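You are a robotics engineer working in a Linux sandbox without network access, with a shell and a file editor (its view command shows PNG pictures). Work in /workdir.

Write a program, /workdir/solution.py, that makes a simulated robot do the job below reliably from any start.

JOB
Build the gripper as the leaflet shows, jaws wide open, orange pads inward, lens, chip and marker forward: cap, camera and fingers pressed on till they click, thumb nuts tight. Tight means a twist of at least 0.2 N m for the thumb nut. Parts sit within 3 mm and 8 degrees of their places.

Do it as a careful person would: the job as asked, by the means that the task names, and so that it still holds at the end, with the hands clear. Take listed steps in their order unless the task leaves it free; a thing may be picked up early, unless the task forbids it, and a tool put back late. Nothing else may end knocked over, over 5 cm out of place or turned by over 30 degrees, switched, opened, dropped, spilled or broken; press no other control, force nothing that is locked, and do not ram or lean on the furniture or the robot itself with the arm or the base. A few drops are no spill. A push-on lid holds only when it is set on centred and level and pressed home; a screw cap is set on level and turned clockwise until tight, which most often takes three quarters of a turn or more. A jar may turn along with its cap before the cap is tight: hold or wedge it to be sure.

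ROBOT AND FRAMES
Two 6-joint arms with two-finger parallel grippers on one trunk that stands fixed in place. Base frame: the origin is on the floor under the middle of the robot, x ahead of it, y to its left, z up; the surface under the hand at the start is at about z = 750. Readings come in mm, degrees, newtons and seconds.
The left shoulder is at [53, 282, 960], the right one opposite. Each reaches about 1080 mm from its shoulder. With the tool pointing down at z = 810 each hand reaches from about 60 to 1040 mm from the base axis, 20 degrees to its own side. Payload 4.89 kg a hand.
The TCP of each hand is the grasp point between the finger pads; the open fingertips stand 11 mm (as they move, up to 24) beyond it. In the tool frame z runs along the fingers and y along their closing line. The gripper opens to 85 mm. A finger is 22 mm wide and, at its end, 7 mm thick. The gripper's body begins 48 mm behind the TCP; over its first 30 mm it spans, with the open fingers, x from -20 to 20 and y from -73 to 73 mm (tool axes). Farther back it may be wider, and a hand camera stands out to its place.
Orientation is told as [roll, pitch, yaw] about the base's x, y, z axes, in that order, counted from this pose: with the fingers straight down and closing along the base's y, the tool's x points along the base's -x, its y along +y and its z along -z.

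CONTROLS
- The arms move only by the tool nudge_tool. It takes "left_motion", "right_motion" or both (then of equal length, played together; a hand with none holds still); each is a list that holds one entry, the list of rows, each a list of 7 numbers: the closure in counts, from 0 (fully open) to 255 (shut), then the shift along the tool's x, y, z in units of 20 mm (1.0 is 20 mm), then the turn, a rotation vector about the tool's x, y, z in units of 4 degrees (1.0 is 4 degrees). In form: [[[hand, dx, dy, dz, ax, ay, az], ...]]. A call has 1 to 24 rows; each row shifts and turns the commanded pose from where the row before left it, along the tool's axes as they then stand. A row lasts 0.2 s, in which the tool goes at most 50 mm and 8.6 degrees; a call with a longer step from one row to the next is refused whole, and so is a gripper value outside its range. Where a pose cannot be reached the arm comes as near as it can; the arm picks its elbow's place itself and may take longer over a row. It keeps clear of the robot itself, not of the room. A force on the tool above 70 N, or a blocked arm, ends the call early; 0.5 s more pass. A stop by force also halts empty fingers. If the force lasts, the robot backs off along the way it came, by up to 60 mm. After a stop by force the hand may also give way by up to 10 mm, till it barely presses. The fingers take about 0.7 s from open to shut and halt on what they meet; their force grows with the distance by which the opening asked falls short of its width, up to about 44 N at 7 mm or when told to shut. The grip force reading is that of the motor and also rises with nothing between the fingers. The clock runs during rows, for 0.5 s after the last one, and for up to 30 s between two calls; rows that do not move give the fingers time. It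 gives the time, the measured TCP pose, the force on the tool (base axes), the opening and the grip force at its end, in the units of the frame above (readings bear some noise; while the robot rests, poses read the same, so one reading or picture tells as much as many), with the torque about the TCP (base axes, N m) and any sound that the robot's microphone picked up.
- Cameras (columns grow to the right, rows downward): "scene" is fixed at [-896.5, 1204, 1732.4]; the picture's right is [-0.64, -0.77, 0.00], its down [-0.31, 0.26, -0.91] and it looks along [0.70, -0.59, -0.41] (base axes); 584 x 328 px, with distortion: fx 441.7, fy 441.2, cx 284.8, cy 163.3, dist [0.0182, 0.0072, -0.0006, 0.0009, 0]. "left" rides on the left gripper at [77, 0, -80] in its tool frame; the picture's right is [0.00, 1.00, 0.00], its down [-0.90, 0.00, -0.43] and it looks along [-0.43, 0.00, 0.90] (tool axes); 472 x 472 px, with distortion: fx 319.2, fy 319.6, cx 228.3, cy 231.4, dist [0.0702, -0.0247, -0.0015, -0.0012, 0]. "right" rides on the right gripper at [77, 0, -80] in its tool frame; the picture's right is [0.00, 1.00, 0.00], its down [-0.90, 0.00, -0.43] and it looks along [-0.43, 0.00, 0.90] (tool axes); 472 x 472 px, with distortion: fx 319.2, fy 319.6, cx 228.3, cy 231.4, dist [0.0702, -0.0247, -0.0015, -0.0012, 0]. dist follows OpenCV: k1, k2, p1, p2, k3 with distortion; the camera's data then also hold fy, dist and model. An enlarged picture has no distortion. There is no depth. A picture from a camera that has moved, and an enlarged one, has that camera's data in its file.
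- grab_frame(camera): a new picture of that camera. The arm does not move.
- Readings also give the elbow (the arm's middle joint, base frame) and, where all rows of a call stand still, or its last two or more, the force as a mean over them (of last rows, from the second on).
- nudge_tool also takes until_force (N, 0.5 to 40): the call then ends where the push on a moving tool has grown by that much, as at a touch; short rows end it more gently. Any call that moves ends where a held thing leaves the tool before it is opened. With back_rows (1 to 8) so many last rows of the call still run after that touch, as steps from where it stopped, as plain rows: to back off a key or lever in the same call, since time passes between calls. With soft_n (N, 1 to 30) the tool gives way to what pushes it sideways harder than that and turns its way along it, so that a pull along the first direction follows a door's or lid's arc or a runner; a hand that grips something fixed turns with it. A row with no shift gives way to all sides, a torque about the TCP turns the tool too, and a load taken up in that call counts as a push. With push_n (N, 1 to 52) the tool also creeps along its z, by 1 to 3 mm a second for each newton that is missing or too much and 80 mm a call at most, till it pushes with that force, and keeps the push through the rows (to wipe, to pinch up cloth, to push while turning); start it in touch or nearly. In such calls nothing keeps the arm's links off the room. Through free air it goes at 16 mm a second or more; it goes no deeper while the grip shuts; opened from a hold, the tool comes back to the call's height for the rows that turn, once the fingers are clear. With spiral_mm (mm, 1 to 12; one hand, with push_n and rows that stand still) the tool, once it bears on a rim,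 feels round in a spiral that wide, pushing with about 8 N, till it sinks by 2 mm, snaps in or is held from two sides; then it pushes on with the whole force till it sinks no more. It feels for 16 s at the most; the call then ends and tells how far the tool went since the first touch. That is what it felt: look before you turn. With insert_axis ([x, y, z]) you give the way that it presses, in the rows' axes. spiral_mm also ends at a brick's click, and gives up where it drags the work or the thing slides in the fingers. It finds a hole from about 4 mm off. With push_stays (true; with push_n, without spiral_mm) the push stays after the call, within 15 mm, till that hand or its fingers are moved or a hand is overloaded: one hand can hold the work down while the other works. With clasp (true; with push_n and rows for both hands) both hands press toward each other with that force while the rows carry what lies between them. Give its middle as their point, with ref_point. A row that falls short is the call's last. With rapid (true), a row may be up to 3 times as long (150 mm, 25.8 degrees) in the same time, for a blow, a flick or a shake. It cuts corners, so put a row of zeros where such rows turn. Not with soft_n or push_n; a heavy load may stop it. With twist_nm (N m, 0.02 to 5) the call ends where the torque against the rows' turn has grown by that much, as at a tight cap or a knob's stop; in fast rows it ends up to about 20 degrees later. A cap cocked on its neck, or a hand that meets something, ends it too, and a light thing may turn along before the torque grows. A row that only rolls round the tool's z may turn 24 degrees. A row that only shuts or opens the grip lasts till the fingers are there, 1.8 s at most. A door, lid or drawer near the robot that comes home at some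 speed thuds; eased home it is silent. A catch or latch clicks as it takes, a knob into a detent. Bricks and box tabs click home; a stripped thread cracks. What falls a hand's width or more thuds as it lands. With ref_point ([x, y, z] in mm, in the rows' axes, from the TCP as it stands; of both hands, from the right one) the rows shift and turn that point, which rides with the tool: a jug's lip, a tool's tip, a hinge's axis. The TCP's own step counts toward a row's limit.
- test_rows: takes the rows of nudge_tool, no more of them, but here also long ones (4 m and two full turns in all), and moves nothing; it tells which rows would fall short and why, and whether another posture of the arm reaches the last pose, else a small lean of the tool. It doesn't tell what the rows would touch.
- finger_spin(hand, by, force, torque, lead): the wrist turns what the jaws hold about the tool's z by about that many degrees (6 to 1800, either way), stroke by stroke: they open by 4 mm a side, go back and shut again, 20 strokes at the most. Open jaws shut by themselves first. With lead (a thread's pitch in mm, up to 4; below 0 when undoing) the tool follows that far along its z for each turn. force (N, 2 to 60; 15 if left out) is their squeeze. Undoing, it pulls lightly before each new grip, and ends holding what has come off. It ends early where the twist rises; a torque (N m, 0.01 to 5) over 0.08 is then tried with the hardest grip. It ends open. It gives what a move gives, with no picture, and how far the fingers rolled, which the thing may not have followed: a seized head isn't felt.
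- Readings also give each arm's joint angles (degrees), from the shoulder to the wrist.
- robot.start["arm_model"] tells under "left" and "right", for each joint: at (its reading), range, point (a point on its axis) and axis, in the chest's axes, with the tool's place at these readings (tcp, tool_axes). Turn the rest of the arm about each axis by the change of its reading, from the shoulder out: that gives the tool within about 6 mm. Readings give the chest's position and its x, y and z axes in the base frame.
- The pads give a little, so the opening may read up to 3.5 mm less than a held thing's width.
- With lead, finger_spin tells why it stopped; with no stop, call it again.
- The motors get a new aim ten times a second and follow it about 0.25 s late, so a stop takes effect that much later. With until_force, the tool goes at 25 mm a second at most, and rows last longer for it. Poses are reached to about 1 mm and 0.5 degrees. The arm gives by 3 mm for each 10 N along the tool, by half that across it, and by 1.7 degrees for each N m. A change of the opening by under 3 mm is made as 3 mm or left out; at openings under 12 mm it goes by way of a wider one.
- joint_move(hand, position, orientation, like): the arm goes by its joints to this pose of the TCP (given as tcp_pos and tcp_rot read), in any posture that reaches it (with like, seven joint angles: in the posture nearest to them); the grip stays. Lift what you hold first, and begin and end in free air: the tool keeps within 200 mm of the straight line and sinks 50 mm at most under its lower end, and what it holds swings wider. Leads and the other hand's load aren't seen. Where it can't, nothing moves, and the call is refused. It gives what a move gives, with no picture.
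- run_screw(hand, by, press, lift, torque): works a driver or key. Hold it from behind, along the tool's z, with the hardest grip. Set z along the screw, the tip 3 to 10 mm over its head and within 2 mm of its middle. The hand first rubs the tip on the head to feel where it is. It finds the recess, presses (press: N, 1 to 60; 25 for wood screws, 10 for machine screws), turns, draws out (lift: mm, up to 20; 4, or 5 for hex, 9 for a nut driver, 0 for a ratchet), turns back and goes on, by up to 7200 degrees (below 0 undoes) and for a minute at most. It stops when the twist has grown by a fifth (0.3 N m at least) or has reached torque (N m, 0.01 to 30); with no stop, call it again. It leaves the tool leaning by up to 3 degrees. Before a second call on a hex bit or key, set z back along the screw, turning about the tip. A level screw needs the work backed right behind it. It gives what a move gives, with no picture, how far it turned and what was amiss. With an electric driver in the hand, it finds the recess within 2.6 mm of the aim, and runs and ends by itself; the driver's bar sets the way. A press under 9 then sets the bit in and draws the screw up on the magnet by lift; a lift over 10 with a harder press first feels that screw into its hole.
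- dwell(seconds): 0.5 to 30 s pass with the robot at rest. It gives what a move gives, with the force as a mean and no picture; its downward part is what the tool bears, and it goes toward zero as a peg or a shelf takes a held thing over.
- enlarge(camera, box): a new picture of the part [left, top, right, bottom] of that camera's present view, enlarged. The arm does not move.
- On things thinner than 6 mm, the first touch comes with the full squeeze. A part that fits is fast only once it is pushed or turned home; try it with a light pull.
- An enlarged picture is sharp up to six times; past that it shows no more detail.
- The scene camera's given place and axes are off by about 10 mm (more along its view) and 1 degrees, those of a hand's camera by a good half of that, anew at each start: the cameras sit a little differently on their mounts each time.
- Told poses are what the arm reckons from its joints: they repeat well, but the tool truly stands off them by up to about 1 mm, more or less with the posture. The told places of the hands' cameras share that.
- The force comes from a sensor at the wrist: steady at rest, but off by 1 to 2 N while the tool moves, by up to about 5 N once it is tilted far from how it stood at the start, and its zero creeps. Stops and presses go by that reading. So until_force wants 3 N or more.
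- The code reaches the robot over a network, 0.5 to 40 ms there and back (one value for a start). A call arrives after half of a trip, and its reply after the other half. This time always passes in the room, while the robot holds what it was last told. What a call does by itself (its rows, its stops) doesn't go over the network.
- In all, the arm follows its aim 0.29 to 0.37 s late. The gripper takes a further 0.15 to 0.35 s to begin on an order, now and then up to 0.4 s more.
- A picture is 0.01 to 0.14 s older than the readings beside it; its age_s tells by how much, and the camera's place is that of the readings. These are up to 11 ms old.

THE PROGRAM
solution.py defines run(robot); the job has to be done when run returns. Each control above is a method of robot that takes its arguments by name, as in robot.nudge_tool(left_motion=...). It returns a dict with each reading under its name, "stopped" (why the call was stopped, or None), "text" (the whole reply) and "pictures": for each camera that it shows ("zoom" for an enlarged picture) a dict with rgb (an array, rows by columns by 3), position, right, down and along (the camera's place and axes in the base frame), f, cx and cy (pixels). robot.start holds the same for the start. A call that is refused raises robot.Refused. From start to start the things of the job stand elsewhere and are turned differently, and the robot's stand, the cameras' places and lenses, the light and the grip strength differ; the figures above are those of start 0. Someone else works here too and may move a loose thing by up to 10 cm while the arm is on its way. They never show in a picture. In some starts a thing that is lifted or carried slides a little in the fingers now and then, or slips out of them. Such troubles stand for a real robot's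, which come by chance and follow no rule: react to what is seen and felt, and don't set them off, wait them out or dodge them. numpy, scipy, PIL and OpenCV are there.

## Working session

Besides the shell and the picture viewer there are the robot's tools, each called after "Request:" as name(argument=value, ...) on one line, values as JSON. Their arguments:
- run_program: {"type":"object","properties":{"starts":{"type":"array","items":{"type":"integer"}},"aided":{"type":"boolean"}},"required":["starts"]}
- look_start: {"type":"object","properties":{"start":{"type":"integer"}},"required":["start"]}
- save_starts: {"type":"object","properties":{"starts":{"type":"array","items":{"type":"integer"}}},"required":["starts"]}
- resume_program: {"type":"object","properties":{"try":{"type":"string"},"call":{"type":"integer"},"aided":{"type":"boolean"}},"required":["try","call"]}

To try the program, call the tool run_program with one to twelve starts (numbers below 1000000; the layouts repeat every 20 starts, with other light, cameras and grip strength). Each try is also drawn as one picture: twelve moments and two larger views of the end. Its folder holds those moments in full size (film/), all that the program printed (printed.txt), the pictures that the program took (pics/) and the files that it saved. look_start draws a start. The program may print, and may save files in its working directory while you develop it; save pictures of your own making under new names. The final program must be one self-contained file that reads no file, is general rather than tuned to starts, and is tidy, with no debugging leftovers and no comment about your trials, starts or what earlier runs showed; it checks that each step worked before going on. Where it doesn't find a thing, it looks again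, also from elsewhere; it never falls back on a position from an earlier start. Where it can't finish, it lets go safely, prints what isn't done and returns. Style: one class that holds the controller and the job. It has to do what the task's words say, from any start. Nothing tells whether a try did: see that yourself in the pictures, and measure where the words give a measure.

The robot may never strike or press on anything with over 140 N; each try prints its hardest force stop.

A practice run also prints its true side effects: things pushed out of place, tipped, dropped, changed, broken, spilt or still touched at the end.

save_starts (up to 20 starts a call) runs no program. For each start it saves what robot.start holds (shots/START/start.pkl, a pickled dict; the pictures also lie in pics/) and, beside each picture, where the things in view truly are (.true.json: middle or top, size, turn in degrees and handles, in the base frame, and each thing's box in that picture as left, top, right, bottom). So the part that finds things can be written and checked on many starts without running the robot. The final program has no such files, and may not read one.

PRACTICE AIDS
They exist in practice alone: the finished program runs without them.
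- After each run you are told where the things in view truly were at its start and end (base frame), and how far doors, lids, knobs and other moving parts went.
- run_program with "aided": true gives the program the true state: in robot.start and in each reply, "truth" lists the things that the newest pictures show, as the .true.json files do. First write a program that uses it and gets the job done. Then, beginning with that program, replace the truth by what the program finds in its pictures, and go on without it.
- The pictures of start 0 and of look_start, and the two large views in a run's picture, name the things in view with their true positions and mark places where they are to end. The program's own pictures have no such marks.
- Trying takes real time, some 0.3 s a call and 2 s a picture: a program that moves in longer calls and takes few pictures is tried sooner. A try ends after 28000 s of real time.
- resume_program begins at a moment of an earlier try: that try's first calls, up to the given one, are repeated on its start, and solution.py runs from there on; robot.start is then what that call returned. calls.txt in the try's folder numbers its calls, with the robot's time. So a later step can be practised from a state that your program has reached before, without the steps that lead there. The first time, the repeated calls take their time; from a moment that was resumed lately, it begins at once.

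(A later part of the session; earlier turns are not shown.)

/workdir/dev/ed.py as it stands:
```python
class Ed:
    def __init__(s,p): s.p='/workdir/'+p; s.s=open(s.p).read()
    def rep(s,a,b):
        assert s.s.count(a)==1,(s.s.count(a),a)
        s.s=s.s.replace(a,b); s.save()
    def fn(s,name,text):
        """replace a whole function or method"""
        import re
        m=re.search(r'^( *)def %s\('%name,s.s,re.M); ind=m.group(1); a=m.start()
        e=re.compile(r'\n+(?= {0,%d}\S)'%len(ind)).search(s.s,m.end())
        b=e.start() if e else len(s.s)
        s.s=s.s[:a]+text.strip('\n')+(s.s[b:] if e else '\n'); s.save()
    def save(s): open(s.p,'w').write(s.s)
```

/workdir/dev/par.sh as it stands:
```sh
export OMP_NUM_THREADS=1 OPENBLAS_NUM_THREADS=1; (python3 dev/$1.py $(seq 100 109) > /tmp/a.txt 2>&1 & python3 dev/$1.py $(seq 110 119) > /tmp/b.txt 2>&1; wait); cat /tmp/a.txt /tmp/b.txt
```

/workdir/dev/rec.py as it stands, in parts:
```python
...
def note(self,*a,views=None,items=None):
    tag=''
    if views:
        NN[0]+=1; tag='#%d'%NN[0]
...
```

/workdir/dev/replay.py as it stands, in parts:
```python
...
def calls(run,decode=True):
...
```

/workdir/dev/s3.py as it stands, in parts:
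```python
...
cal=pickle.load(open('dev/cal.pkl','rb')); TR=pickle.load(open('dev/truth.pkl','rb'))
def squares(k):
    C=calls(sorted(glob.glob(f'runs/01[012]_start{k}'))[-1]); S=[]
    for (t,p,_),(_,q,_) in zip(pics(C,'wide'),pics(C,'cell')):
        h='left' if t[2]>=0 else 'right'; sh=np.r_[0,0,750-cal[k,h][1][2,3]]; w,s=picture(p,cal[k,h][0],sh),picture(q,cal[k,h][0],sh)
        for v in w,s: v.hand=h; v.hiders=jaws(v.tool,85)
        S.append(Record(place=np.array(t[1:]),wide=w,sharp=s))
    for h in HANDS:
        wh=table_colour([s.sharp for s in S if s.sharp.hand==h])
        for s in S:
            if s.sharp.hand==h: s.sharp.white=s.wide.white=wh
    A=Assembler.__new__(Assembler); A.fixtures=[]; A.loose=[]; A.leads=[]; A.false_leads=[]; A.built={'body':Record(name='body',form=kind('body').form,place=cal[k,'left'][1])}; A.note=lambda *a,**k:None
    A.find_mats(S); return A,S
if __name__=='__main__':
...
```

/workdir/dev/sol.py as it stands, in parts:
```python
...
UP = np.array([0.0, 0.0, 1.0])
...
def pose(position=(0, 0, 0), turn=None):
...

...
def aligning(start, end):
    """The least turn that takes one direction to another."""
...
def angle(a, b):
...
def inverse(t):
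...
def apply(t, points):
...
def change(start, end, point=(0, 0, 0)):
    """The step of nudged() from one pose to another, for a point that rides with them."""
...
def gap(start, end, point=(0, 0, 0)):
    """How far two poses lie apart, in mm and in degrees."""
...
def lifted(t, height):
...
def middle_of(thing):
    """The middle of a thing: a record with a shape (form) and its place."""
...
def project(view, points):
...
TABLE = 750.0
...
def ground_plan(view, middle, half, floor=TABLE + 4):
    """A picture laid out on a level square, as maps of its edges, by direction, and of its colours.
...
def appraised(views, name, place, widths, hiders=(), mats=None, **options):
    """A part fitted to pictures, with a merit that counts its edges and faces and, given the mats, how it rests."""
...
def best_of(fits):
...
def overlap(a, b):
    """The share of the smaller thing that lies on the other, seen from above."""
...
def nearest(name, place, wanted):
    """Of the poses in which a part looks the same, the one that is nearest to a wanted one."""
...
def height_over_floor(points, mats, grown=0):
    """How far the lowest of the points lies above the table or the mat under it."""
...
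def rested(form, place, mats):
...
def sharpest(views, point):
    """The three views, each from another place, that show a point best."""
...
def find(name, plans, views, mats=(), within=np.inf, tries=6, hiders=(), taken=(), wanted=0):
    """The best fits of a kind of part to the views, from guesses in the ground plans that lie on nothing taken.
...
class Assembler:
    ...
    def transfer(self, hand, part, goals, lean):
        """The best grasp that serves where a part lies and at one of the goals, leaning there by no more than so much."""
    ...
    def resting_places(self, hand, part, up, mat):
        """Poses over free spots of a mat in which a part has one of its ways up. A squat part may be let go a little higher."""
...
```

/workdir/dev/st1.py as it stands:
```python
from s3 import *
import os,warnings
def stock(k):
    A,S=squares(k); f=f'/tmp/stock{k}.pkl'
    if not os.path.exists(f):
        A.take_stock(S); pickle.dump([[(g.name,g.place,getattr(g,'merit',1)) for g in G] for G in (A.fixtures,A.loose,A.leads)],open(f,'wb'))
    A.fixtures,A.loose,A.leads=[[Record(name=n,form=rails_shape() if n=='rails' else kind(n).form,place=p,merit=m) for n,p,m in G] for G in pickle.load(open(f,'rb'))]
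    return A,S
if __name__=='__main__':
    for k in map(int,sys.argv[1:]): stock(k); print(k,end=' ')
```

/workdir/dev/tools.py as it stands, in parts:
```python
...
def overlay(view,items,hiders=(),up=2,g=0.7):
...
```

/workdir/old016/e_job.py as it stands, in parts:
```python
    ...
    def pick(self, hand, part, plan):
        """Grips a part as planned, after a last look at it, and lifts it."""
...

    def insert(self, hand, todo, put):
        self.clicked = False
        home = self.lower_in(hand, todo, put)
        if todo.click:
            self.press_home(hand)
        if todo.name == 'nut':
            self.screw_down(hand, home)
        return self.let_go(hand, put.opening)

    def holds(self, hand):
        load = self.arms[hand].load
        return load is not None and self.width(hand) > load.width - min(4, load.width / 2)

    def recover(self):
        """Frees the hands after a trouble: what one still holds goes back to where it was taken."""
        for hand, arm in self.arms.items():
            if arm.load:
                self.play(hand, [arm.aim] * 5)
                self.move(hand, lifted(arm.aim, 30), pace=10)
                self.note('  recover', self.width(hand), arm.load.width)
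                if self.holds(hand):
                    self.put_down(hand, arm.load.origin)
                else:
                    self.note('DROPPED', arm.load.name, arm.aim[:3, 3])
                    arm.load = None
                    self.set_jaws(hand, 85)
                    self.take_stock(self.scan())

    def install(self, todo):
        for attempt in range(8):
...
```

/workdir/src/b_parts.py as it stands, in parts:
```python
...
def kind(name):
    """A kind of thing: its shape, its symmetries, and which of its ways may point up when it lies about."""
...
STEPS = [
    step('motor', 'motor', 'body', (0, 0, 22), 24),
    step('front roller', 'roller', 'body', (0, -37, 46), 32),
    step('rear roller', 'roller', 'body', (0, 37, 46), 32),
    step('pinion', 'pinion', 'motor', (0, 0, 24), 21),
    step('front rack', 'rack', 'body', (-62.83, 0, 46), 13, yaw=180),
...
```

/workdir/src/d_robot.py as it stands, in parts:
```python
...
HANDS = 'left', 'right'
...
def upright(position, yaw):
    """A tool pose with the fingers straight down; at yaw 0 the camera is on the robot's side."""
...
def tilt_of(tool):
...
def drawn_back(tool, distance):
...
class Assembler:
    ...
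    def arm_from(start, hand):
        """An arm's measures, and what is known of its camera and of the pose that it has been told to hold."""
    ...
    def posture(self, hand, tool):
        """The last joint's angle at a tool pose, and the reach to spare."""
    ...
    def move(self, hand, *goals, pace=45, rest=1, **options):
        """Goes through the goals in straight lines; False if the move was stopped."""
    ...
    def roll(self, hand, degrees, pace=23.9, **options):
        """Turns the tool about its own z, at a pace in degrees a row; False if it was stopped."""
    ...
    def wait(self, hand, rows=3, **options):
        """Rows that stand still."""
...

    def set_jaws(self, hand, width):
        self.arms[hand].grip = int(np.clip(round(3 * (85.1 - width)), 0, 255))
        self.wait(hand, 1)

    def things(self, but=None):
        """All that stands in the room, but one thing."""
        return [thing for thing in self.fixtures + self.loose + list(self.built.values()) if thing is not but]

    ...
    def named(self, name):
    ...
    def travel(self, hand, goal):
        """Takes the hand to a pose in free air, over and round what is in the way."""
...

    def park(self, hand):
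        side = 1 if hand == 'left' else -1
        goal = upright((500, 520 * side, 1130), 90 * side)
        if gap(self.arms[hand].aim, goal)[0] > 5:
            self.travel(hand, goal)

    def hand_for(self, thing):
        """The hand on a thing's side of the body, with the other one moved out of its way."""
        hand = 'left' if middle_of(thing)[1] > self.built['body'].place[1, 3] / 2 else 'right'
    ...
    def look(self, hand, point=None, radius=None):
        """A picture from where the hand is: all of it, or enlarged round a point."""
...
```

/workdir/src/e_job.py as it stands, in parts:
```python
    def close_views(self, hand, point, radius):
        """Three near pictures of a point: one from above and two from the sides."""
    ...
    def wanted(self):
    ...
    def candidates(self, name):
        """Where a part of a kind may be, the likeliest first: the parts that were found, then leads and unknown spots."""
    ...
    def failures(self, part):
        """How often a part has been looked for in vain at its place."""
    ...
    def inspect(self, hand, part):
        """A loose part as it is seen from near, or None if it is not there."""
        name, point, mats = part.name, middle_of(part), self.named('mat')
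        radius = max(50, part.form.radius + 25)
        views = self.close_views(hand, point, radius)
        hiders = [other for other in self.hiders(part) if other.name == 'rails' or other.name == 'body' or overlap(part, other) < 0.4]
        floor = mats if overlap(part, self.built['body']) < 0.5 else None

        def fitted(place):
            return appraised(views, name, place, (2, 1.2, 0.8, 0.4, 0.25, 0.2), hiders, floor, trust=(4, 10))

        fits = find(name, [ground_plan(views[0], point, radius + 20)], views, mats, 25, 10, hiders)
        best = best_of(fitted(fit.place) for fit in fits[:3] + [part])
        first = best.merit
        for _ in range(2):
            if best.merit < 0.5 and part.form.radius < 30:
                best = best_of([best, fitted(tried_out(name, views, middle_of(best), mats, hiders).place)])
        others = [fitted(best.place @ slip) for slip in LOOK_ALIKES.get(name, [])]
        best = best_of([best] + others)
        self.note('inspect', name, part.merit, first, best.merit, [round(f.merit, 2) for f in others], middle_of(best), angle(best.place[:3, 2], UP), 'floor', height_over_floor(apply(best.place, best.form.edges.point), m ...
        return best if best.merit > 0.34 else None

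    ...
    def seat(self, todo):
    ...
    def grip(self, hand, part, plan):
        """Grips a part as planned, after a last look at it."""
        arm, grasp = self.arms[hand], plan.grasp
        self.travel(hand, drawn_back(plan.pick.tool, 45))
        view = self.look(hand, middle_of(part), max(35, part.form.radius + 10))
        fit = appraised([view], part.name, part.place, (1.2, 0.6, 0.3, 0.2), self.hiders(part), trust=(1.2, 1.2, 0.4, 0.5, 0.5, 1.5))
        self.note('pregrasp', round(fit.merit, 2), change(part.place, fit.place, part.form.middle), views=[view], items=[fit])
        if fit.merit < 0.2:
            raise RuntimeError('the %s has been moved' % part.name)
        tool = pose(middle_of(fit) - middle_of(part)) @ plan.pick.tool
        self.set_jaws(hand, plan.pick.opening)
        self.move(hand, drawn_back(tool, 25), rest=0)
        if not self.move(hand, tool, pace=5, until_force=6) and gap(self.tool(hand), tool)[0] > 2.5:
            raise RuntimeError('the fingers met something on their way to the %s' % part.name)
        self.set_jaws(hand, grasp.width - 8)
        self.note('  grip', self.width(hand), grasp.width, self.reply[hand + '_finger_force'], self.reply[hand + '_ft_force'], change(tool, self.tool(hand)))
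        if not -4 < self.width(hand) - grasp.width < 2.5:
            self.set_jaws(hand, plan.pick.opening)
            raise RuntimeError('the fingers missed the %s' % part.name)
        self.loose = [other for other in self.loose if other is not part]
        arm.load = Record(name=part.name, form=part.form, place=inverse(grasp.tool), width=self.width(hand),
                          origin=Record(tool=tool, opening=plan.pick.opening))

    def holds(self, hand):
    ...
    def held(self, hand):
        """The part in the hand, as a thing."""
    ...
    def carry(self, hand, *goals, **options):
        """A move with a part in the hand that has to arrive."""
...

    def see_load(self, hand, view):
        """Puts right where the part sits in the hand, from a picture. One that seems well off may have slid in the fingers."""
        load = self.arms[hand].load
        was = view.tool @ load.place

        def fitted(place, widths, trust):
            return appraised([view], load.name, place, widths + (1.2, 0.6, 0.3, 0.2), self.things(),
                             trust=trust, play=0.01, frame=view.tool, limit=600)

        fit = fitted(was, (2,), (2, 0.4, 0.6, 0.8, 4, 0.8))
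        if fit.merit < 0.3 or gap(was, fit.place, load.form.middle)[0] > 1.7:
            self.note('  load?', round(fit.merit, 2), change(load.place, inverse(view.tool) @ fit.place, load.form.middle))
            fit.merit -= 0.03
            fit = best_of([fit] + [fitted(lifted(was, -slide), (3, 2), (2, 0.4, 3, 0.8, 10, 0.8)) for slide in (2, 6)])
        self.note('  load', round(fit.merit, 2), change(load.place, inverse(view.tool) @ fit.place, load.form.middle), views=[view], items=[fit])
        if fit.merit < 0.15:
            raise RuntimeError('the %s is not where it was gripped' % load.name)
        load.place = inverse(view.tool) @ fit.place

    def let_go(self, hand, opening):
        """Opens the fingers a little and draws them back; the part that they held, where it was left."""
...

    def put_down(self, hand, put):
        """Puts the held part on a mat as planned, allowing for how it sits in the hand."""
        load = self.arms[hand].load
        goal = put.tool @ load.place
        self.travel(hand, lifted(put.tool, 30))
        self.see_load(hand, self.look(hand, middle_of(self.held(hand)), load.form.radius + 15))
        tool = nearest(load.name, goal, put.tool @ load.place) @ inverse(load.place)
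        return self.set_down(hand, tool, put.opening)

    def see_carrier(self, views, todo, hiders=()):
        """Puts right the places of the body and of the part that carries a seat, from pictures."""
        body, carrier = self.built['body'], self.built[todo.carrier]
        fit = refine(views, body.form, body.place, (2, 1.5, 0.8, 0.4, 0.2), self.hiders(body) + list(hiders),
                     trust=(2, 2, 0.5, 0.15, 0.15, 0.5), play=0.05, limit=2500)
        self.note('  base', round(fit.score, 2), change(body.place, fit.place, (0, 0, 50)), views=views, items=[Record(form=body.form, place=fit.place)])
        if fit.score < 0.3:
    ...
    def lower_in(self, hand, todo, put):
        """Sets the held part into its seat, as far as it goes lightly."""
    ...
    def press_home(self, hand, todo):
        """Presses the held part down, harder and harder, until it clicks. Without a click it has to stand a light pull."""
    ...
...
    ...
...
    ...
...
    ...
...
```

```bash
                self.note('  press', force, self.above_home(hand, todo), self.reply['stopped'], self.reply[hand + '_ft_force'], self.reply.get('heard'))
        self.wait(hand, 6, push_n=2)
        self.note('  eased', self.above_home(hand, todo), self.reply[hand + '_ft_force'], self.clicked)
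        if not self.clicked and self.move(hand, lifted(self.arms[hand].aim, 5), pace=1, until_force=6):
            raise RuntimeError('the %s does not click in' % todo.label)

    def twist(self, hand):
        """The torque that the tool bears against a clockwise turn, read at rest."""
        self.wait(hand)
        return -self.reply[hand + '_moment'][2]

    def screw_down(self, hand, todo):
        """Turns the held nut down its stud, stroke by stroke, until it stands the twist that counts as tight."""
        width, turned_by = self.arms[hand].load.width, 0
        centred = pose(np.r_[self.seat(todo)[:2, 3], self.tool(hand)[2, 3]], self.home(hand, todo)[:3, :3])
        begin = centred @ turned('z', -155 - self.posture(hand, centred)[0])
        for _ in range(16):
            before = self.posture(hand, self.arms[hand].aim)[0]
            running = self.roll(hand, max(10, 155 - before), push_n=4, twist_nm=0.12)
            turned_by += self.posture(hand, self.arms[hand].aim)[0] - before
            self.note('  run', turned_by, self.above_home(hand, todo), running, self.reply[hand + '_moment'], self.reply[hand + '_ft_force'], self.width(hand))
            if not self.holds(hand):
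                raise RuntimeError('the %s slipped out of the fingers' % todo.label)
            self.set_jaws(hand, width + 8)
            self.roll(hand, -155 - self.posture(hand, self.arms[hand].aim)[0])
            self.move(hand, lifted(begin, -min(turned_by / 360, 6)))
            if not running and self.tighten(hand):
                return
            self.set_jaws(hand, width - 8)
        raise RuntimeError('the %s does not get tight' % todo.label)

    def tighten(self, hand):
        """Grips the nut hard and turns it slowly until the twist rises; whether it then stands well over 0.2 N m."""
        slack = self.twist(hand)
        self.set_jaws(hand, 0)
        if self.roll(hand, 90, 4, twist_nm=0.28):
            return False
        for _ in range(5):
            self.note('  tighten', slack, self.reply[hand + '_moment'], self.posture(hand, self.arms[hand].aim)[0], self.reply[hand + '_finger_force'], self.reply.get('heard'))
            if self.twist(hand) - slack > 0.25:
                self.note('  TIGHT', slack, self.reply[hand + '_moment'])
                return True
            self.roll(hand, 2)
        return False

    # -------------------------------------------------------------- the job

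    def in_seat(self, todo, part):
        off, turn = mismatch(part.name, part.place, self.seat(todo))
        return off < 2.5 and turn < 6

    def build_in(self, todo):
        """Takes a loose part to its seat, by way of a mat where it has to be gripped anew, and makes it fast."""
        part = None
        for moves in range(6):
            part, hand = self.locate(todo.name, part)
            plan = self.plan(hand, part, todo, moves)
            self.note('plan', hand, plan.final, 'cost', plan.grasp.cost, plan.pick.cost, plan.put.cost, 'tilt', tilt_of(plan.pick.tool), tilt_of(plan.put.tool), 'w', plan.grasp.width, plan.pick.opening)
            self.shunned += [plan.pick.tool, plan.put.tool]
            self.grip(hand, part, plan)
            self.clicked, seated = False, plan.final and self.in_seat(todo, part)
            if not seated:
                self.carry(hand, lifted(self.arms[hand].aim, 38), pace=5, until_force=14)
            if not plan.final:
                part = self.put_down(hand, plan.put)
                del self.shunned[-2:]
                continue
            if not seated:
                self.lower_in(hand, todo, plan.put)
            if todo.click:
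                self.press_home(hand, todo)
            if todo.name == 'nut':
                self.screw_down(hand, todo)
            part = self.built[todo.label] = self.let_go(hand, plan.put.opening)
            part.place = nearest(part.name, self.seat(todo), part.place)
            return hand
        raise RuntimeError('no grasp of the %s serves at its seat' % todo.label)

    def seen_in_seat(self, todo, views):
        """Whether pictures show a part that has been built in where it belongs."""
        part = self.built[todo.label]
        part.place = nearest(part.name, self.seat(todo), part.place)
        fit = appraised(views, part.name, part.place, (2, 1.2, 0.6, 0.3, 0.2), self.hiders(part), trust=(3, 4), play=0.1, limit=1000)
        body = self.built['body'].place
        self.note('CHECK', todo.label, round(fit.merit, 2), change(inverse(body) @ nearest(part.name, self.seat(todo), fit.place), inverse(body) @ fit.place, part.form.middle), views=views, items=[fit])
        return fit.merit > 0.25 and self.in_seat(todo, fit)

    def check(self, hand, todo):
        """Looks at a part in its seat from near. If it does not sit right, it counts as loose again."""
        part = self.built[todo.label]
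        views = self.close_views(hand, middle_of(part), max(55, part.form.radius + 20))
        self.see_carrier(views, todo)
        if not self.seen_in_seat(todo, views):
            del self.built[todo.label]
            raise RuntimeError('the %s does not sit right' % todo.label)
        self.done.add(todo.label)

    def clear_hands(self):
        """Puts back what a hand still holds, or leaves it where it sticks, and raises both hands."""
        for hand, arm in self.arms.items():
            self.wait(hand, 5)
            if self.holds(hand):
                origin, arm.load.origin = arm.load.origin, None
                if origin and self.move(hand, lifted(arm.aim, 40), pace=5, until_force=14):
                    self.travel(hand, lifted(origin.tool, 30))
                    self.set_down(hand, origin.tool, origin.opening)
                else:
                    self.set_down(hand, arm.aim, arm.load.width + 8)
            self.note('  clear', hand, arm.load and 'DROPPED ' + arm.load.name, arm.aim[:3, 3])
            arm.load = None
            if arm.aim[2, 3] < 1000:
                self.move(hand, drawn_back(arm.aim, 50), pace=15)
            self.set_jaws(hand, 85)

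    def install(self, todo):
        """Builds one part in and checks it. After a trouble it clears the hands and looks over the table anew."""
        for _ in range(8):
            try:
                if not self.oriented:
                    self.clear_hands()
                    self.survey()
                    self.oriented = True
                if todo.label in self.built:
                    self.check(self.hand_for(self.built[todo.label]), todo)
                else:
                    self.check(self.build_in(todo), todo)
                return True
            except self.troubles as trouble:
                print('Trouble with the %s: %s' % (todo.label, trouble))
                self.note('TROUBLE', repr(trouble))
                self.oriented = False
        return False

    def review(self):
        """Looks over the finished gripper; a part on its outside that seems amiss has to be checked again."""
        body = self.built['body']
        views = self.close_views(self.hand_for(body), apply(body.place, 75 * UP), 115)
        self.see_carrier(views, STEPS[0])
        self.done -= {todo.label for todo in STEPS if todo.name in EXPOSED and not self.seen_in_seat(todo, views)}

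    def finish(self, action, *arguments):
        """One of the last actions, whose trouble is told but does not keep the others from being done."""
        try:
            action(*arguments)
        except self.troubles as trouble:
            print('Trouble at the end: %s' % trouble)

    def build(self):
        if all(self.install(todo) for todo in STEPS):
            self.finish(self.review)
            all(todo.label in self.done or self.install(todo) for todo in STEPS)
        self.finish(self.clear_hands)
        for hand in HANDS:
            self.finish(self.park, hand)
        missing = [todo.label for todo in STEPS if todo.label not in self.done]
        print('Not done: %s.' % ', '.join(missing) if missing else 'The gripper is built.')


def run(robot):
    Assembler(robot).build()
E
cat > /tmp/e3.py <<'E'
import sys; sys.path.insert(0,'/workdir/dev')
from ed import Ed
e=Ed('src/e_job.py')
e.rep("self.fixtures = self.hiders_fixed() + mats","self.fixtures = [thing for thing in self.fixtures if thing.name != 'mat'] + mats")
e=Ed('src/c_vision2.py')
e.rep('"""The leaning board with the leaflet, as an obstacle, or None."""','"""The leaning board with the leaflet, as a list of obstacles."""')
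e.rep('''    if len(points) < 30:
        return None
    a, b, c''','''    if len(points) < 30:
        return []
    a, b, c''')
e.rep('''    if len(points) < 30:
        return None
    middle''','''    if len(points) < 30:
        return []
    middle''')
e.rep("return Record(name='leaflet', form=form, place=place)","return [Record(name='leaflet', form=form, place=place)]")
e.rep('''def tried_out(''','''def body_among(squares):
    """The body, roughly, from the wide pictures of the middle of the table."""
    fits = [fit for square in squares if abs(square.place[1]) < 300
            for fit in find('body', [ground_plan(square.wide, (*square.place, TABLE + 50), 250)], [square.wide], tries=4)]
    if not fits:
        raise RuntimeError('the body is not in sight')
    return best_of(fits)


def tried_out(''')
e=Ed('src/b_parts.py')
e.s=e.s.rstrip('\n')+'''

# The parts that stay in sight on the finished gripper.
EXPOSED = 'cap', 'nut', 'camera', 'card', 'tile', 'finger', 'tip'


'''; e.save()
E
python3 /tmp/e3.py; python3 dev/build.py; python3 -m pyflakes dev/sol.py 2>&1 | head
```

```text
python3.13: No module named pyflakes
```

```bash
cd /workdir && cat > /tmp/e4.py <<'E'
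import sys; sys.path.insert(0,'/workdir/dev')
from ed import Ed
e=Ed('src/d_robot.py')
e.fn('park','''
    def park(self, hand):
        side = 1 if hand == 'left' else -1
        goal = upright((500, 520 * side, 1130), 90 * side)
        if gap(self.arms[hand].aim, goal)[0] > 5:
            self.travel(hand, goal)
        self.set_jaws(hand, 85)
''')
e.fn('set_jaws','''
    def set_jaws(self, hand, width):
        grip = int(np.clip(round(3 * (85.1 - width)), 0, 255))
        if grip != self.arms[hand].grip:
            self.arms[hand].grip = grip
            self.wait(hand, 1)
''')
e=Ed('src/e_job.py')
e.rep('''        hiders = [other for other in self.hiders(part) if other.name == 'rails' or other.name == 'body' or overlap(part, other) < 0.4]
''','''        doubles = [other for other in self.loose + self.named('stand') if overlap(part, other) > 0.4]
        hiders = [other for other in self.hiders() if all(other is not double for double in doubles)]
''')
e.fn('locate','''
    def on_body(self, todo):
        """The part for a step, as a list, if it has fallen on the body or was left unfinished in its seat."""
        body, hiders = self.built['body'], self.hiders()
        views = self.close_views(self.hand_for(body), apply(body.place, 50 * UP), 110)
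        self.see_carrier(views, todo)
        plans = [ground_plan(views[0], apply(body.place, (level + 8) * UP), 130, TABLE + level) for level in (18, 46, 64)]
        places = [fit.place for fit in find(todo.name, plans, views, None, tries=30, hiders=hiders)[:5]]
        places += [lifted(self.seat(todo), height) for height in np.arange(0, todo.entry + 2, 4)]
        fits = [appraised(views, todo.name, place, (2.5, 1.5, 1, 0.6, 0.3), hiders, trust=(5, 10)) for place in places]
        twins = [part for part in self.built.values() if part.name == todo.name]
        fits = [fit for fit in fits if all(np.linalg.norm(middle_of(fit) - middle_of(twin)) > 8 for twin in twins)]
        self.note('on body', [round(f.merit, 2) for f in fits], middle_of(best_of(fits)), views=views, items=[best_of(fits)])
        return [fit for fit in [best_of(fits)] if fit.merit > 0.3]

    def locate(self, todo, part=None):
        """A loose part for a step, seen from near, and the hand on its side: the one that is given, else the likeliest."""
        name = todo.name
        mislaid = not part and self.scans > 1 and len(self.named(name)) < self.wanted()[name]
        for part in [part] if part else (self.on_body(todo) if mislaid else []) + self.candidates(name):
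            hand = self.hand_for(part)
            self.set_jaws(hand, 85)
            found, sure = self.inspect(hand, part), part.merit > 0.45 and not self.failures(part)
            self.loose = [other for other in self.loose if other is not part]
            if found:
                self.take_for(found)
                return found, hand
            self.refuted.append(part)
            if sure:
                raise RuntimeError('a %s is no longer where it was' % name)
        raise RuntimeError('no %s is in sight' % name)

    def take_for(self, part):
        """Enters a part that has been seen from near, in place of whatever else it had been taken for."""
        def other(thing):
            return overlap(part, thing) < 0.4 or thing.name != part.name and thing.merit > 0.45

        self.loose = [thing for thing in self.loose if other(thing)] + [part]
        self.fixtures = [thing for thing in self.fixtures if thing.name != 'stand' or other(thing)]
        self.strays = [stray for stray in self.strays if np.linalg.norm(stray.point - middle_of(part)) > 20]
''')
e.rep("self.locate(todo.name, part)","self.locate(todo, part)")
e.fn('set_down','')
e.fn('put_down','''
    def put_down(self, hand, put):
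        """Lowers the held part on a mat as planned, allowing for how it sits in the hand, and lets it go."""
        load = self.arms[hand].load
        goal = put.tool @ load.place
        self.travel(hand, lifted(put.tool, 30))
        self.see_load(hand, self.look(hand, middle_of(self.held(hand)), load.form.radius + 15))
        tool = nearest(load.name, goal, put.tool @ load.place) @ inverse(load.place)
        for height, pace, force in (18, 5, 8), (4, 5, 5), (-11, 2, 3):
            if not self.move(hand, lifted(tool, height), pace=pace, until_force=force, rest=0):
                break
        self.note('  put', change(tool, self.tool(hand)), bool(self.reply['stopped']), self.reply[hand + '_ft_force'])
        self.loose.append(self.let_go(hand, put.opening))
        return self.loose[-1]
''')
e.rep('''        arm.load = Record(name=part.name, form=part.form, place=inverse(grasp.tool), width=self.width(hand),
                          origin=Record(tool=tool, opening=plan.pick.opening))''','''        arm.load = Record(name=part.name, form=part.form, place=inverse(grasp.tool), width=self.width(hand), origin=[tool])''')
e.fn('clear_hands','''
    def clear(self, hand):
        """Parks a hand. What it still holds goes back to where it was taken or, failing that, is set down where it is."""
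        arm = self.arms[hand]
        self.wait(hand, 5)
        if self.holds(hand):
            if arm.load.origin and self.move(hand, lifted(arm.aim, 40), pace=5, until_force=14):
                self.travel(hand, lifted(arm.load.origin.pop(), 30))
            self.move(hand, lifted(arm.aim, TABLE - arm.aim[2, 3]), pace=3, until_force=4)
            self.loose.append(self.let_go(hand, arm.load.width + 8))
        elif arm.aim[2, 3] < TABLE + 200:
            self.note('  clear', hand, arm.load and 'DROPPED ' + arm.load.name, arm.aim[:3, 3])
            self.move(hand, drawn_back(arm.aim, 50), pace=15)
        arm.load = None
        self.park(hand)
''')
e.rep('''                    self.clear_hands()
''','''                    for hand in HANDS:
                        self.clear(hand)
''')
e.rep('''        self.finish(self.clear_hands)
        for hand in HANDS:
            self.finish(self.park, hand)
''','''        for hand in HANDS * 2:
            self.finish(self.clear, hand)
''')
e.fn('screw_down','''
    def screw_down(self, hand, todo):
        """Turns the held nut down its stud, stroke by stroke, until it stands the twist that counts as tight."""
        arm, width, turned_by = self.arms[hand], self.arms[hand].load.width, 0
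        top = np.r_[self.seat(todo)[:2, 3], self.tool(hand)[2, 3]]
        for _ in range(16):
            before = self.posture(hand, arm.aim)[0]
            running = self.roll(hand, max(10, 155 - before), push_n=4, twist_nm=0.12)
            turned_by += self.posture(hand, arm.aim)[0] - before
            self.note('  run', turned_by, self.tool(hand)[:3, 3] - top, running, self.reply[hand + '_moment'], self.reply[hand + '_ft_force'], self.width(hand))
            if not self.holds(hand):
                raise RuntimeError('the %s slipped out of the fingers' % todo.label)
            self.set_jaws(hand, width + 8)
            level = aligning(arm.aim[:3, 2], -UP) @ arm.aim
            self.move(hand, pose(top - UP * min(turned_by / 360, 6), level[:3, :3]))
            self.roll(hand, -155 - self.posture(hand, arm.aim)[0])
            if not running and self.tighten(hand):
                return
            self.set_jaws(hand, width - 8)
        raise RuntimeError('the %s does not get tight' % todo.label)
''')
e.fn('build_in','''
    def insert(self, hand, todo, put):
        """Puts the held part in its seat, unless it is there already, makes it fast and lets it go."""
        self.clicked = False
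        if not self.in_seat(todo, self.held(hand)):
            self.lift(hand)
            self.lower_in(hand, todo, put)
        if todo.click:
            self.press_home(hand, todo)
        if todo.name == 'nut':
            self.screw_down(hand, todo)
        part = self.built[todo.label] = self.let_go(hand, put.opening)
        part.place = nearest(part.name, self.seat(todo), part.place)

    def build_in(self, todo):
        """Takes a loose part to its seat, by way of a mat where it has to be gripped anew; the hand that did it."""
        part = None
        for moves in range(6):
            part, hand = self.locate(todo, part)
            plan = self.plan(hand, part, todo, moves)
            self.note('plan', hand, plan.final, 'cost', plan.grasp.cost, plan.pick.cost, plan.put.cost, 'tilt', tilt_of(plan.pick.tool), tilt_of(plan.put.tool), 'w', plan.grasp.width, plan.pick.opening)
            self.shunned += [plan.pick.tool, plan.put.tool]
            self.grip(hand, part, plan)
            part = self.insert(hand, todo, plan.put) if plan.final else self.put_down(hand, plan.put)
            del self.shunned[-2:]
            if plan.final:
                return hand
        raise RuntimeError('no grasp of the %s serves at its seat' % todo.label)
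''')
e.rep('''        goal = put.tool @ load.place
        self.travel(hand, lifted(put.tool, 30))''','''        goal = put.tool @ load.place
        self.lift(hand)
        self.travel(hand, lifted(put.tool, 30))''')
e.rep('''    def see_load(self''','''    def lift(self, hand):
        self.carry(hand, lifted(self.arms[hand].aim, 38), pace=5, until_force=14)

    def see_load(self''')
import re
e.s=re.sub(r'\n{3,}(    def )',r'\n\n\1',e.s); e.save()
E
python3 /tmp/e4.py; python3 dev/build.py
cat > dev/p1.py <<'E'
# offline run through all plans of a layout
from st1 import *
for k in map(int,sys.argv[1:]):
    t0=time.time(); A,S=stock(k); C=calls(sorted(glob.glob(f'runs/01[012]_start{k}'))[-1]); st=C[0][2]
    A.arms={h:Assembler.arm_from(st,h) for h in HANDS}; A.strays=[]; A.shunned=[]; A.refuted=[]; A.take_turn=lambda h:None
    for h in HANDS: A.arms[h].mount=cal[k,h][0]
    A.reply={'left_gripper_width':85,'right_gripper_width':85}
    A.fixtures+=leaflet.get(k,[]) if 'leaflet' in globals() else []
    # truth for what the scan missed
    out=''; A.travel=lambda h,t:None; A.look=lambda *a:None
    for todo in STEPS:
        P=A.named(todo.name)
        if not P:
            out+=' NO-'+todo.name; A.built[todo.label]=Record(name=todo.name,form=kind(todo.name).form,place=A.seat(todo)); continue
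        part=sorted(P,key=lambda p:(angle(p.place[:3,2],UP)//30,-p.merit))[0]; part.place=rested(part.form,part.place,A.named('mat')); s=''
        try:
            for m in range(6):
                h=A.hand_for(part); A.close_views(h,middle_of(part),50); t1=time.time(); pl=A.plan(h,part,todo,m)
                if not pl.final or pl.cost>3.5: s+='[%.1f %.1f %.1f t%d/%d w%d %.0fs]'%(pl.grasp.cost,pl.pick.cost,pl.put.cost,tilt_of(pl.pick.tool),tilt_of(pl.put.tool),pl.grasp.width,time.time()-t1)
                if pl.final: break
                part.place=rested(part.form,pl.put.tool@inverse(pl.grasp.tool),A.named('mat'))
            else: s+='FUTILE'
        except RuntimeError as x: s+='ERR '+str(x)
        A.loose=[p for p in A.loose if p is not part]; part.place=A.seat(todo); A.built[todo.label]=part
        try: A.close_views(h,middle_of(part),50)
        except RuntimeError: s+='NOVIEW'
        if s: out+=' '+todo.name+s
    print(k,'%.0fs'%(time.time()-t0),out,flush=True)
E
ls /tmp/stock1*.pkl | wc -l; sed -i "s/A.find_mats(S); return A,S/A.strays=[]; A.find_mats(S,[v for s in S for v in(s.wide,s.sharp)]); return A,S/; s/A.take_stock(S)/A.take_stock(S,[v for s in S for v in(s.wide,s.sharp)])/" dev/s3.py dev/st1.py; grep -h leaflet runs/016*/log.txt; timeout 570 bash dev/par.sh p1
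```

```text
20
   leaflet 0.00 [970. -14. 865.] 29.79 [120. 199. 160.]
   leaflet 0.00 [906.  86. 864.] 30.02 [120. 265. 190.]
   leaflet 0.00 [958.  38. 866.] 29.70 [120. 246. 179.]
   leaflet 0.00 [869.  19. 865.] 29.58 [120. 223. 178.]
   leaflet 0.00 [1010.  -24.  867.] 29.69 [120. 186. 151.]
   leaflet 0.00 [925.  -0. 864.] 30.00 [120. 235. 176.]
   leaflet 0.00 [846.  68. 854.] 29.69 [120. 289. 176.]
   leaflet 0.00 [985.  62. 864.] 29.98 [120. 259. 177.]
   leaflet 0.00 [897.  28. 865.] 29.67 [120. 240. 176.]
100 33s  nut[0.2 0.5 0.3 t25/22 w26 2s] camera[1.2 0.5 0.0 t14/0 w12 2s][0.0 1.3 1.3 t44/45 w34 1s] fingerERR no grasp of the finger is free fingerERR no grasp of the finger is free tip[1.1 1.5 1.3 t45/45 w20 1s]
101 27s  camera[0.0 0.6 2.3 t29/60 w34 0s] fingerERR no grasp of the finger is free finger[1.9 2.1 1.3 t40/45 w8 1s]
102 26s  nut[0.2 0.5 0.3 t21/22 w26 2s] camera[0.2 0.6 2.3 t22/60 w34 0s] finger[2.4 1.4 1.3 t44/45 w22 1s][1.9 1.3 1.3 t44/45 w8 0s] finger[4.1 7.5 1.7 t37/52 w8 0s] tip[0.5 0.0 0.0 t0/0 w20 1s][1.1 0.9 1.7 t37/52 w20 0s]
103 28s  camera[0.0 0.5 1.7 t23/52 w34 1s] finger[2.4 1.4 1.3 t44/45 w22 2s][1.9 1.3 1.3 t44/45 w8 0s] finger[2.4 0.7 1.3 t34/45 w22 1s][1.9 1.3 1.3 t44/45 w8 0s]
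104 29s  camera[0.0 1.0 0.9 t37/37 w34 1s] finger[4.6 2.4 0.6 t28/30 w22 2s][1.9 1.3 1.3 t44/45 w8 1s] finger[4.1 3.9 1.7 t37/52 w8 1s]
105 27s  camera[0.0 1.0 0.9 t37/37 w34 1s] finger[1.9 2.0 1.3 t44/45 w8 0s] finger[1.9 1.3 1.3 t44/45 w8 1s]
106 25s  camera[0.0 0.9 2.3 t29/60 w34 1s] finger[1.9 1.3 1.3 t45/45 w8 1s] finger[1.9 1.3 1.3 t45/45 w8 1s]
107 28s  cap[0.6 1.2 2.2 t34/59 w21 1s] camera[0.0 1.2 1.3 t38/45 w34 1s] finger[1.9 1.4 1.3 t44/45 w8 0s] finger[1.9 1.3 1.3 t44/45 w8 1s]
108 22s  camera[0.6 0.7 1.8 t28/52 w34 0s] finger[1.9 1.3 1.3 t44/45 w8 1s] fingerERR no grasp of the finger is free tip[1.4 1.1 2.3 t33/59 w22 1s]
109 25s  cover[1.9 2.8 0.0 t0/0 w28 0s] camera[0.0 0.3 2.3 t20/60 w34 1s] finger[1.9 1.3 1.3 t45/45 w8 1s] finger[4.1 0.9 1.7 t37/52 w8 0s]
110 30s  nut[0.2 0.4 0.6 t16/29 w26 2s] camera[0.0 0.0 0.0 t0/0 w34 1s][0.0 1.3 1.3 t45/45 w34 0s] finger[1.9 1.5 1.3 t44/45 w8 1s] finger[2.4 1.8 1.3 t45/45 w22 2s][1.9 1.3 1.3 t44/45 w8 1s] tip[1.4 0.6 2.3 t30/59 w22 1s]
111 27s  camera[0.0 1.0 0.9 t37/37 w34 1s] finger[1.9 1.3 1.3 t45/45 w8 1s] finger[1.9 2.3 1.3 t44/45 w8 1s] tip[3.6 1.4 1.3 t45/44 w22 1s]
112 30s  camera[1.0 0.1 0.0 t6/0 w12 2s][0.0 0.6 2.3 t30/60 w34 1s] NO-tile finger[2.4 2.0 1.3 t44/45 w22 2s][1.9 1.3 1.3 t44/45 w8 1s] finger[1.9 1.7 1.3 t44/45 w8 1s] tip[1.1 1.4 1.3 t45/45 w20 1s]
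113 26s  nut[1.4 2.6 2.2 t31/59 w26 1s] camera[0.0 0.6 2.4 t30/60 w34 0s] finger[1.9 1.3 1.3 t44/45 w8 0s] finger[4.1 1.0 1.7 t38/52 w8 0s]
114 30s  cap[0.6 0.2 0.3 t17/22 w21 2s] camera[0.0 1.2 1.4 t44/45 w34 0s] fingerERR no grasp of the finger is free finger[1.9 2.0 0.9 t52/37 w8 1s]
115 26s  cap[1.4 1.5 1.3 t48/44 w21 1s] camera[3.6 6.9 2.3 t15/60 w34 1s] finger[1.9 1.4 1.3 t44/45 w8 1s] finger[1.9 1.3 1.3 t44/45 w8 0s]
116 21s  NO-roller cap[0.6 0.7 2.2 t33/59 w21 1s] camera[0.0 0.0 0.0 t0/0 w34 2s][0.0 1.3 1.3 t44/45 w34 1s] finger[4.1 1.7 1.7 t47/52 w8 1s] tip[0.7 0.6 2.3 t30/60 w20 0s]
117 31s  camera[0.2 1.0 1.9 t35/52 w34 1s] finger[4.6 0.6 0.6 t29/30 w22 1s][2.4 1.3 1.3 t45/45 w22 1s][2.4 1.3 1.3 t45/45 w22 1s][2.4 1.3 1.4 t45/45 w22 2s][1.9 2.1 1.3 t44/45 w8 1s] finger[4.1 1.9 1.7 t37/52 w8 1s]
118 33s  roller[1.4 1.4 2.3 t21/59 w15 5s] cap[3.6 1.1 0.0 t0/0 w21 2s] camera[0.0 0.9 1.3 t38/37 w34 1s] finger[2.4 1.5 1.3 t48/45 w22 2s][4.1 3.1 0.6 t59/30 w8 1s]
119 29s  rackERR no grasp of the rack is free cap[0.6 0.8 2.3 t35/59 w21 1s] camera[1.4 0.9 2.3 t35/60 w34 1s] finger[2.4 1.9 1.3 t44/45 w22 2s][1.9 1.3 1.3 t44/45 w8 0s] finger[0.2 0.9 1.7 t37/52 w22 1s]
```

```bash
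cd /workdir && cat > dev/p2.py <<'E'
from st1 import *
ims=[];L=[]
for k,name in ((100,'finger'),(101,'finger'),(108,'finger'),(114,'finger'),(119,'rack'),(117,'finger')):
    A,S=stock(k); V=[s.sharp for s in S]
    for p in A.named(name):
        v=sharpest(V,middle_of(p))[0]; c=project(v,middle_of(p)).astype(int); im=overlay(v,[(t.form,t.place) for t in A.loose+A.named('stand')+A.named('rails')],up=2)
        im=np.pad(im,((200,200),(200,200),(0,0))); ims.append(im[2*c[1]:2*c[1]+400,2*c[0]:2*c[0]+400]); L.append('%d %s %s'%(k,middle_of(p).round(),p.place[2,:3].round(2)))
        print(k,name,round(p.merit,2),middle_of(p).round(),p.place[2,:3].round(2),'floor %.1f'%height_over_floor(apply(p.place,p.form.edges.point),A.named('mat')))
sm(ims,'pics/a.png',4,400,L)
E
python3 dev/p2.py
```

```text
100 finger 0.56 [ 717. -373.  768.] [0.   1.   0.01] floor -1.0
100 finger 0.55 [ 734. -280.  768.] [-0.03  1.    0.02] floor -1.3
101 finger 0.63 [ 463. -119.  764.] [0.31 0.95 0.04] floor -0.6
101 finger 0.54 [ 667. -242.  771.] [-0.03  1.    0.07] floor -1.4
108 finger 0.65 [ 652. -393.  769.] [ 0.    1.   -0.01] floor -0.0
108 finger 0.56 [ 733. -323.  760.] [-0.    1.   -0.01] floor -1.5
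114 finger 0.59 [ 417. -405.  765.] [-0.11  0.99  0.12] floor -1.8
114 finger 0.54 [ 579. -396.  769.] [-0.01  1.    0.01] floor -0.2
119 rack 0.5 [672. 101. 771.] [ 0.1  -0.08  0.99] floor -0.2
119 rack 0.25 [565. 333. 771.] [ 0.12  0.98 -0.16] floor -2.1
117 finger 0.66 [ 624. -311.  769.] [-0.01  1.   -0.  ] floor 0.1
117 finger 0.6 [ 433. -452.  770.] [0.04 1.   0.01] floor 0.8
```

View /workdir/pics/a.png

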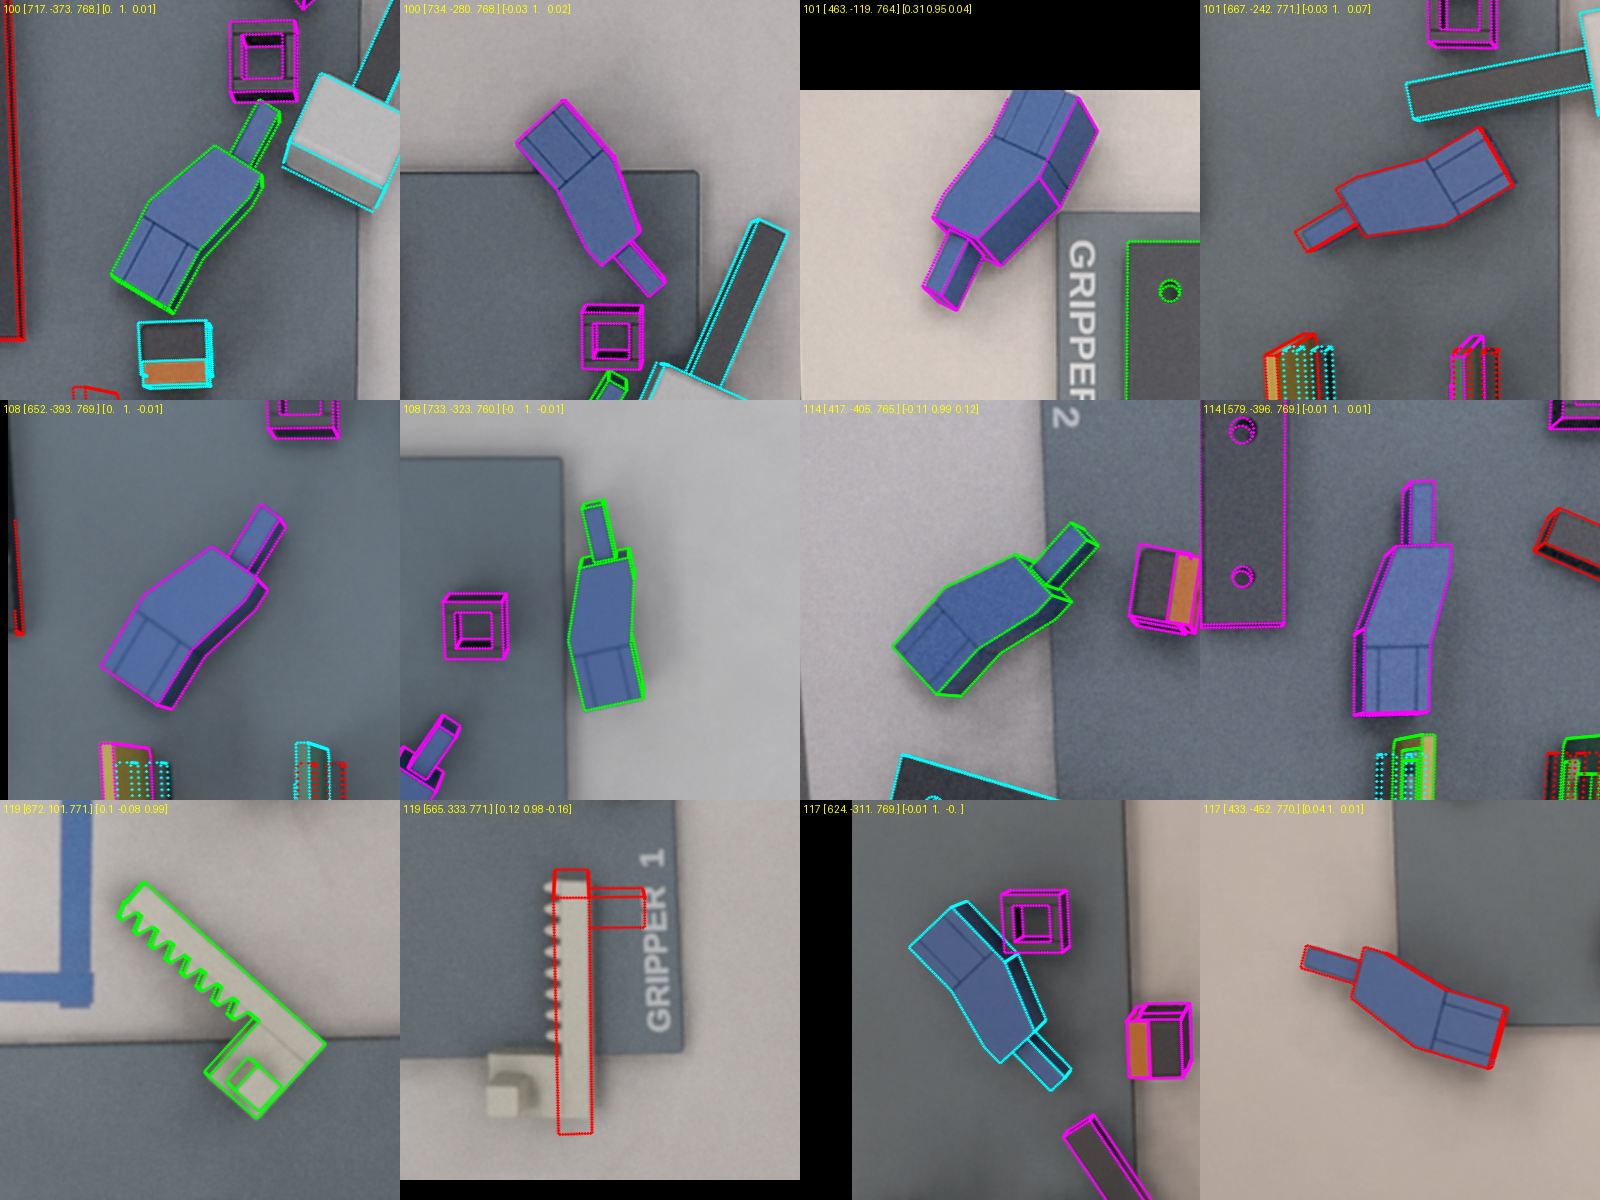

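```bash
cd /workdir && cat > dev/p3.py <<'E'
from st1 import *
def setup(k):
    A,S=stock(k); C=calls(sorted(glob.glob(f'runs/01[012]_start{k}'))[-1],False); st=C[0][2]
    for p in st['pictures'].values(): p['rgb']=cv2.imdecode(p['rgb'],1)
    A.arms={h:Assembler.arm_from(st,h) for h in HANDS}; A.strays=[]; A.shunned=[]; A.refuted=[]; A.take_turn=lambda h:None
    A.reply={'left_gripper_width':85,'right_gripper_width':85}; return A
if __name__=='__main__':
  for k in 100,108,114:
    A=setup(k); A.loose=[p for p in A.loose if p.name in('finger','tip')]
    for part in A.named('finger'):
        part.place=rested(part.form,part.place,A.named('mat')); print(k,middle_of(part))
        for up in UP,np.array([0,1.,0]):
            for mat in A.named('mat'):
                R=A.resting_places('right',part,up,mat); pl=A.transfer('right',part,R,62)
                print('   ',up,middle_of(mat).round(),len(R),pl and (round(pl.grasp.cost,1),round(pl.pick.cost,1),round(pl.put.cost,1)))
E
python3 dev/p3.py
```

```text
100 [ 716.85 -373.39  769.3 ]
    [0. 0. 1.] [645. 196. 753.] 24 None
    [0. 0. 1.] [ 650. -390.  754.] 24 None
    [0. 1. 0.] [645. 196. 753.] 24 None
    [0. 1. 0.] [ 650. -390.  754.] 8 None
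100 [ 733.94 -279.92  769.37]
    [0. 0. 1.] [645. 196. 753.] 24 None
    [0. 0. 1.] [ 650. -390.  754.] 24 None
    [0. 1. 0.] [645. 196. 753.] 24 (4.6, np.float64(1.2), np.float64(0.7))
    [0. 1. 0.] [ 650. -390.  754.] 16 (4.6, np.float64(1.2), np.float64(0.6))
108 [ 652.17 -393.22  769.18]
    [0. 0. 1.] [ 599. -390.  754.] 16 (1.9, np.float64(1.3), np.float64(1.3))
    [0. 0. 1.] [599. 191. 754.] 24 (1.9, np.float64(1.3), np.float64(1.3))
    [0. 1. 0.] [ 599. -390.  754.] 8 (1.9, np.float64(1.3), np.float64(1.3))
    [0. 1. 0.] [599. 191. 754.] 16 (1.9, np.float64(1.3), np.float64(1.4))
108 [ 732.61 -323.14  761.14]
    [0. 0. 1.] [ 599. -390.  754.] 8 None
    [0. 0. 1.] [599. 191. 754.] 24 None
    [0. 1. 0.] [ 599. -390.  754.] 8 None
    [0. 1. 0.] [599. 191. 754.] 16 None
114 [ 417.19 -404.54  766.84]
    [0. 0. 1.] [551. 190. 754.] 24 None
    [0. 0. 1.] [ 551. -390.  754.] 8 None
    [0. 1. 0.] [551. 190. 754.] 24 None
    [0. 1. 0.] [ 551. -390.  754.] 8 None
114 [ 579.12 -395.93  769.32]
    [0. 0. 1.] [551. 190. 754.] 24 (1.9, np.float64(1.5), np.float64(1.3))
    [0. 0. 1.] [ 551. -390.  754.] 16 (1.9, np.float64(2.0), np.float64(0.9))
    [0. 1. 0.] [551. 190. 754.] 24 (1.9, np.float64(1.5), np.float64(1.3))
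    [0. 1. 0.] [ 551. -390.  754.] 8 (1.9, np.float64(1.5), np.float64(1.3))
```

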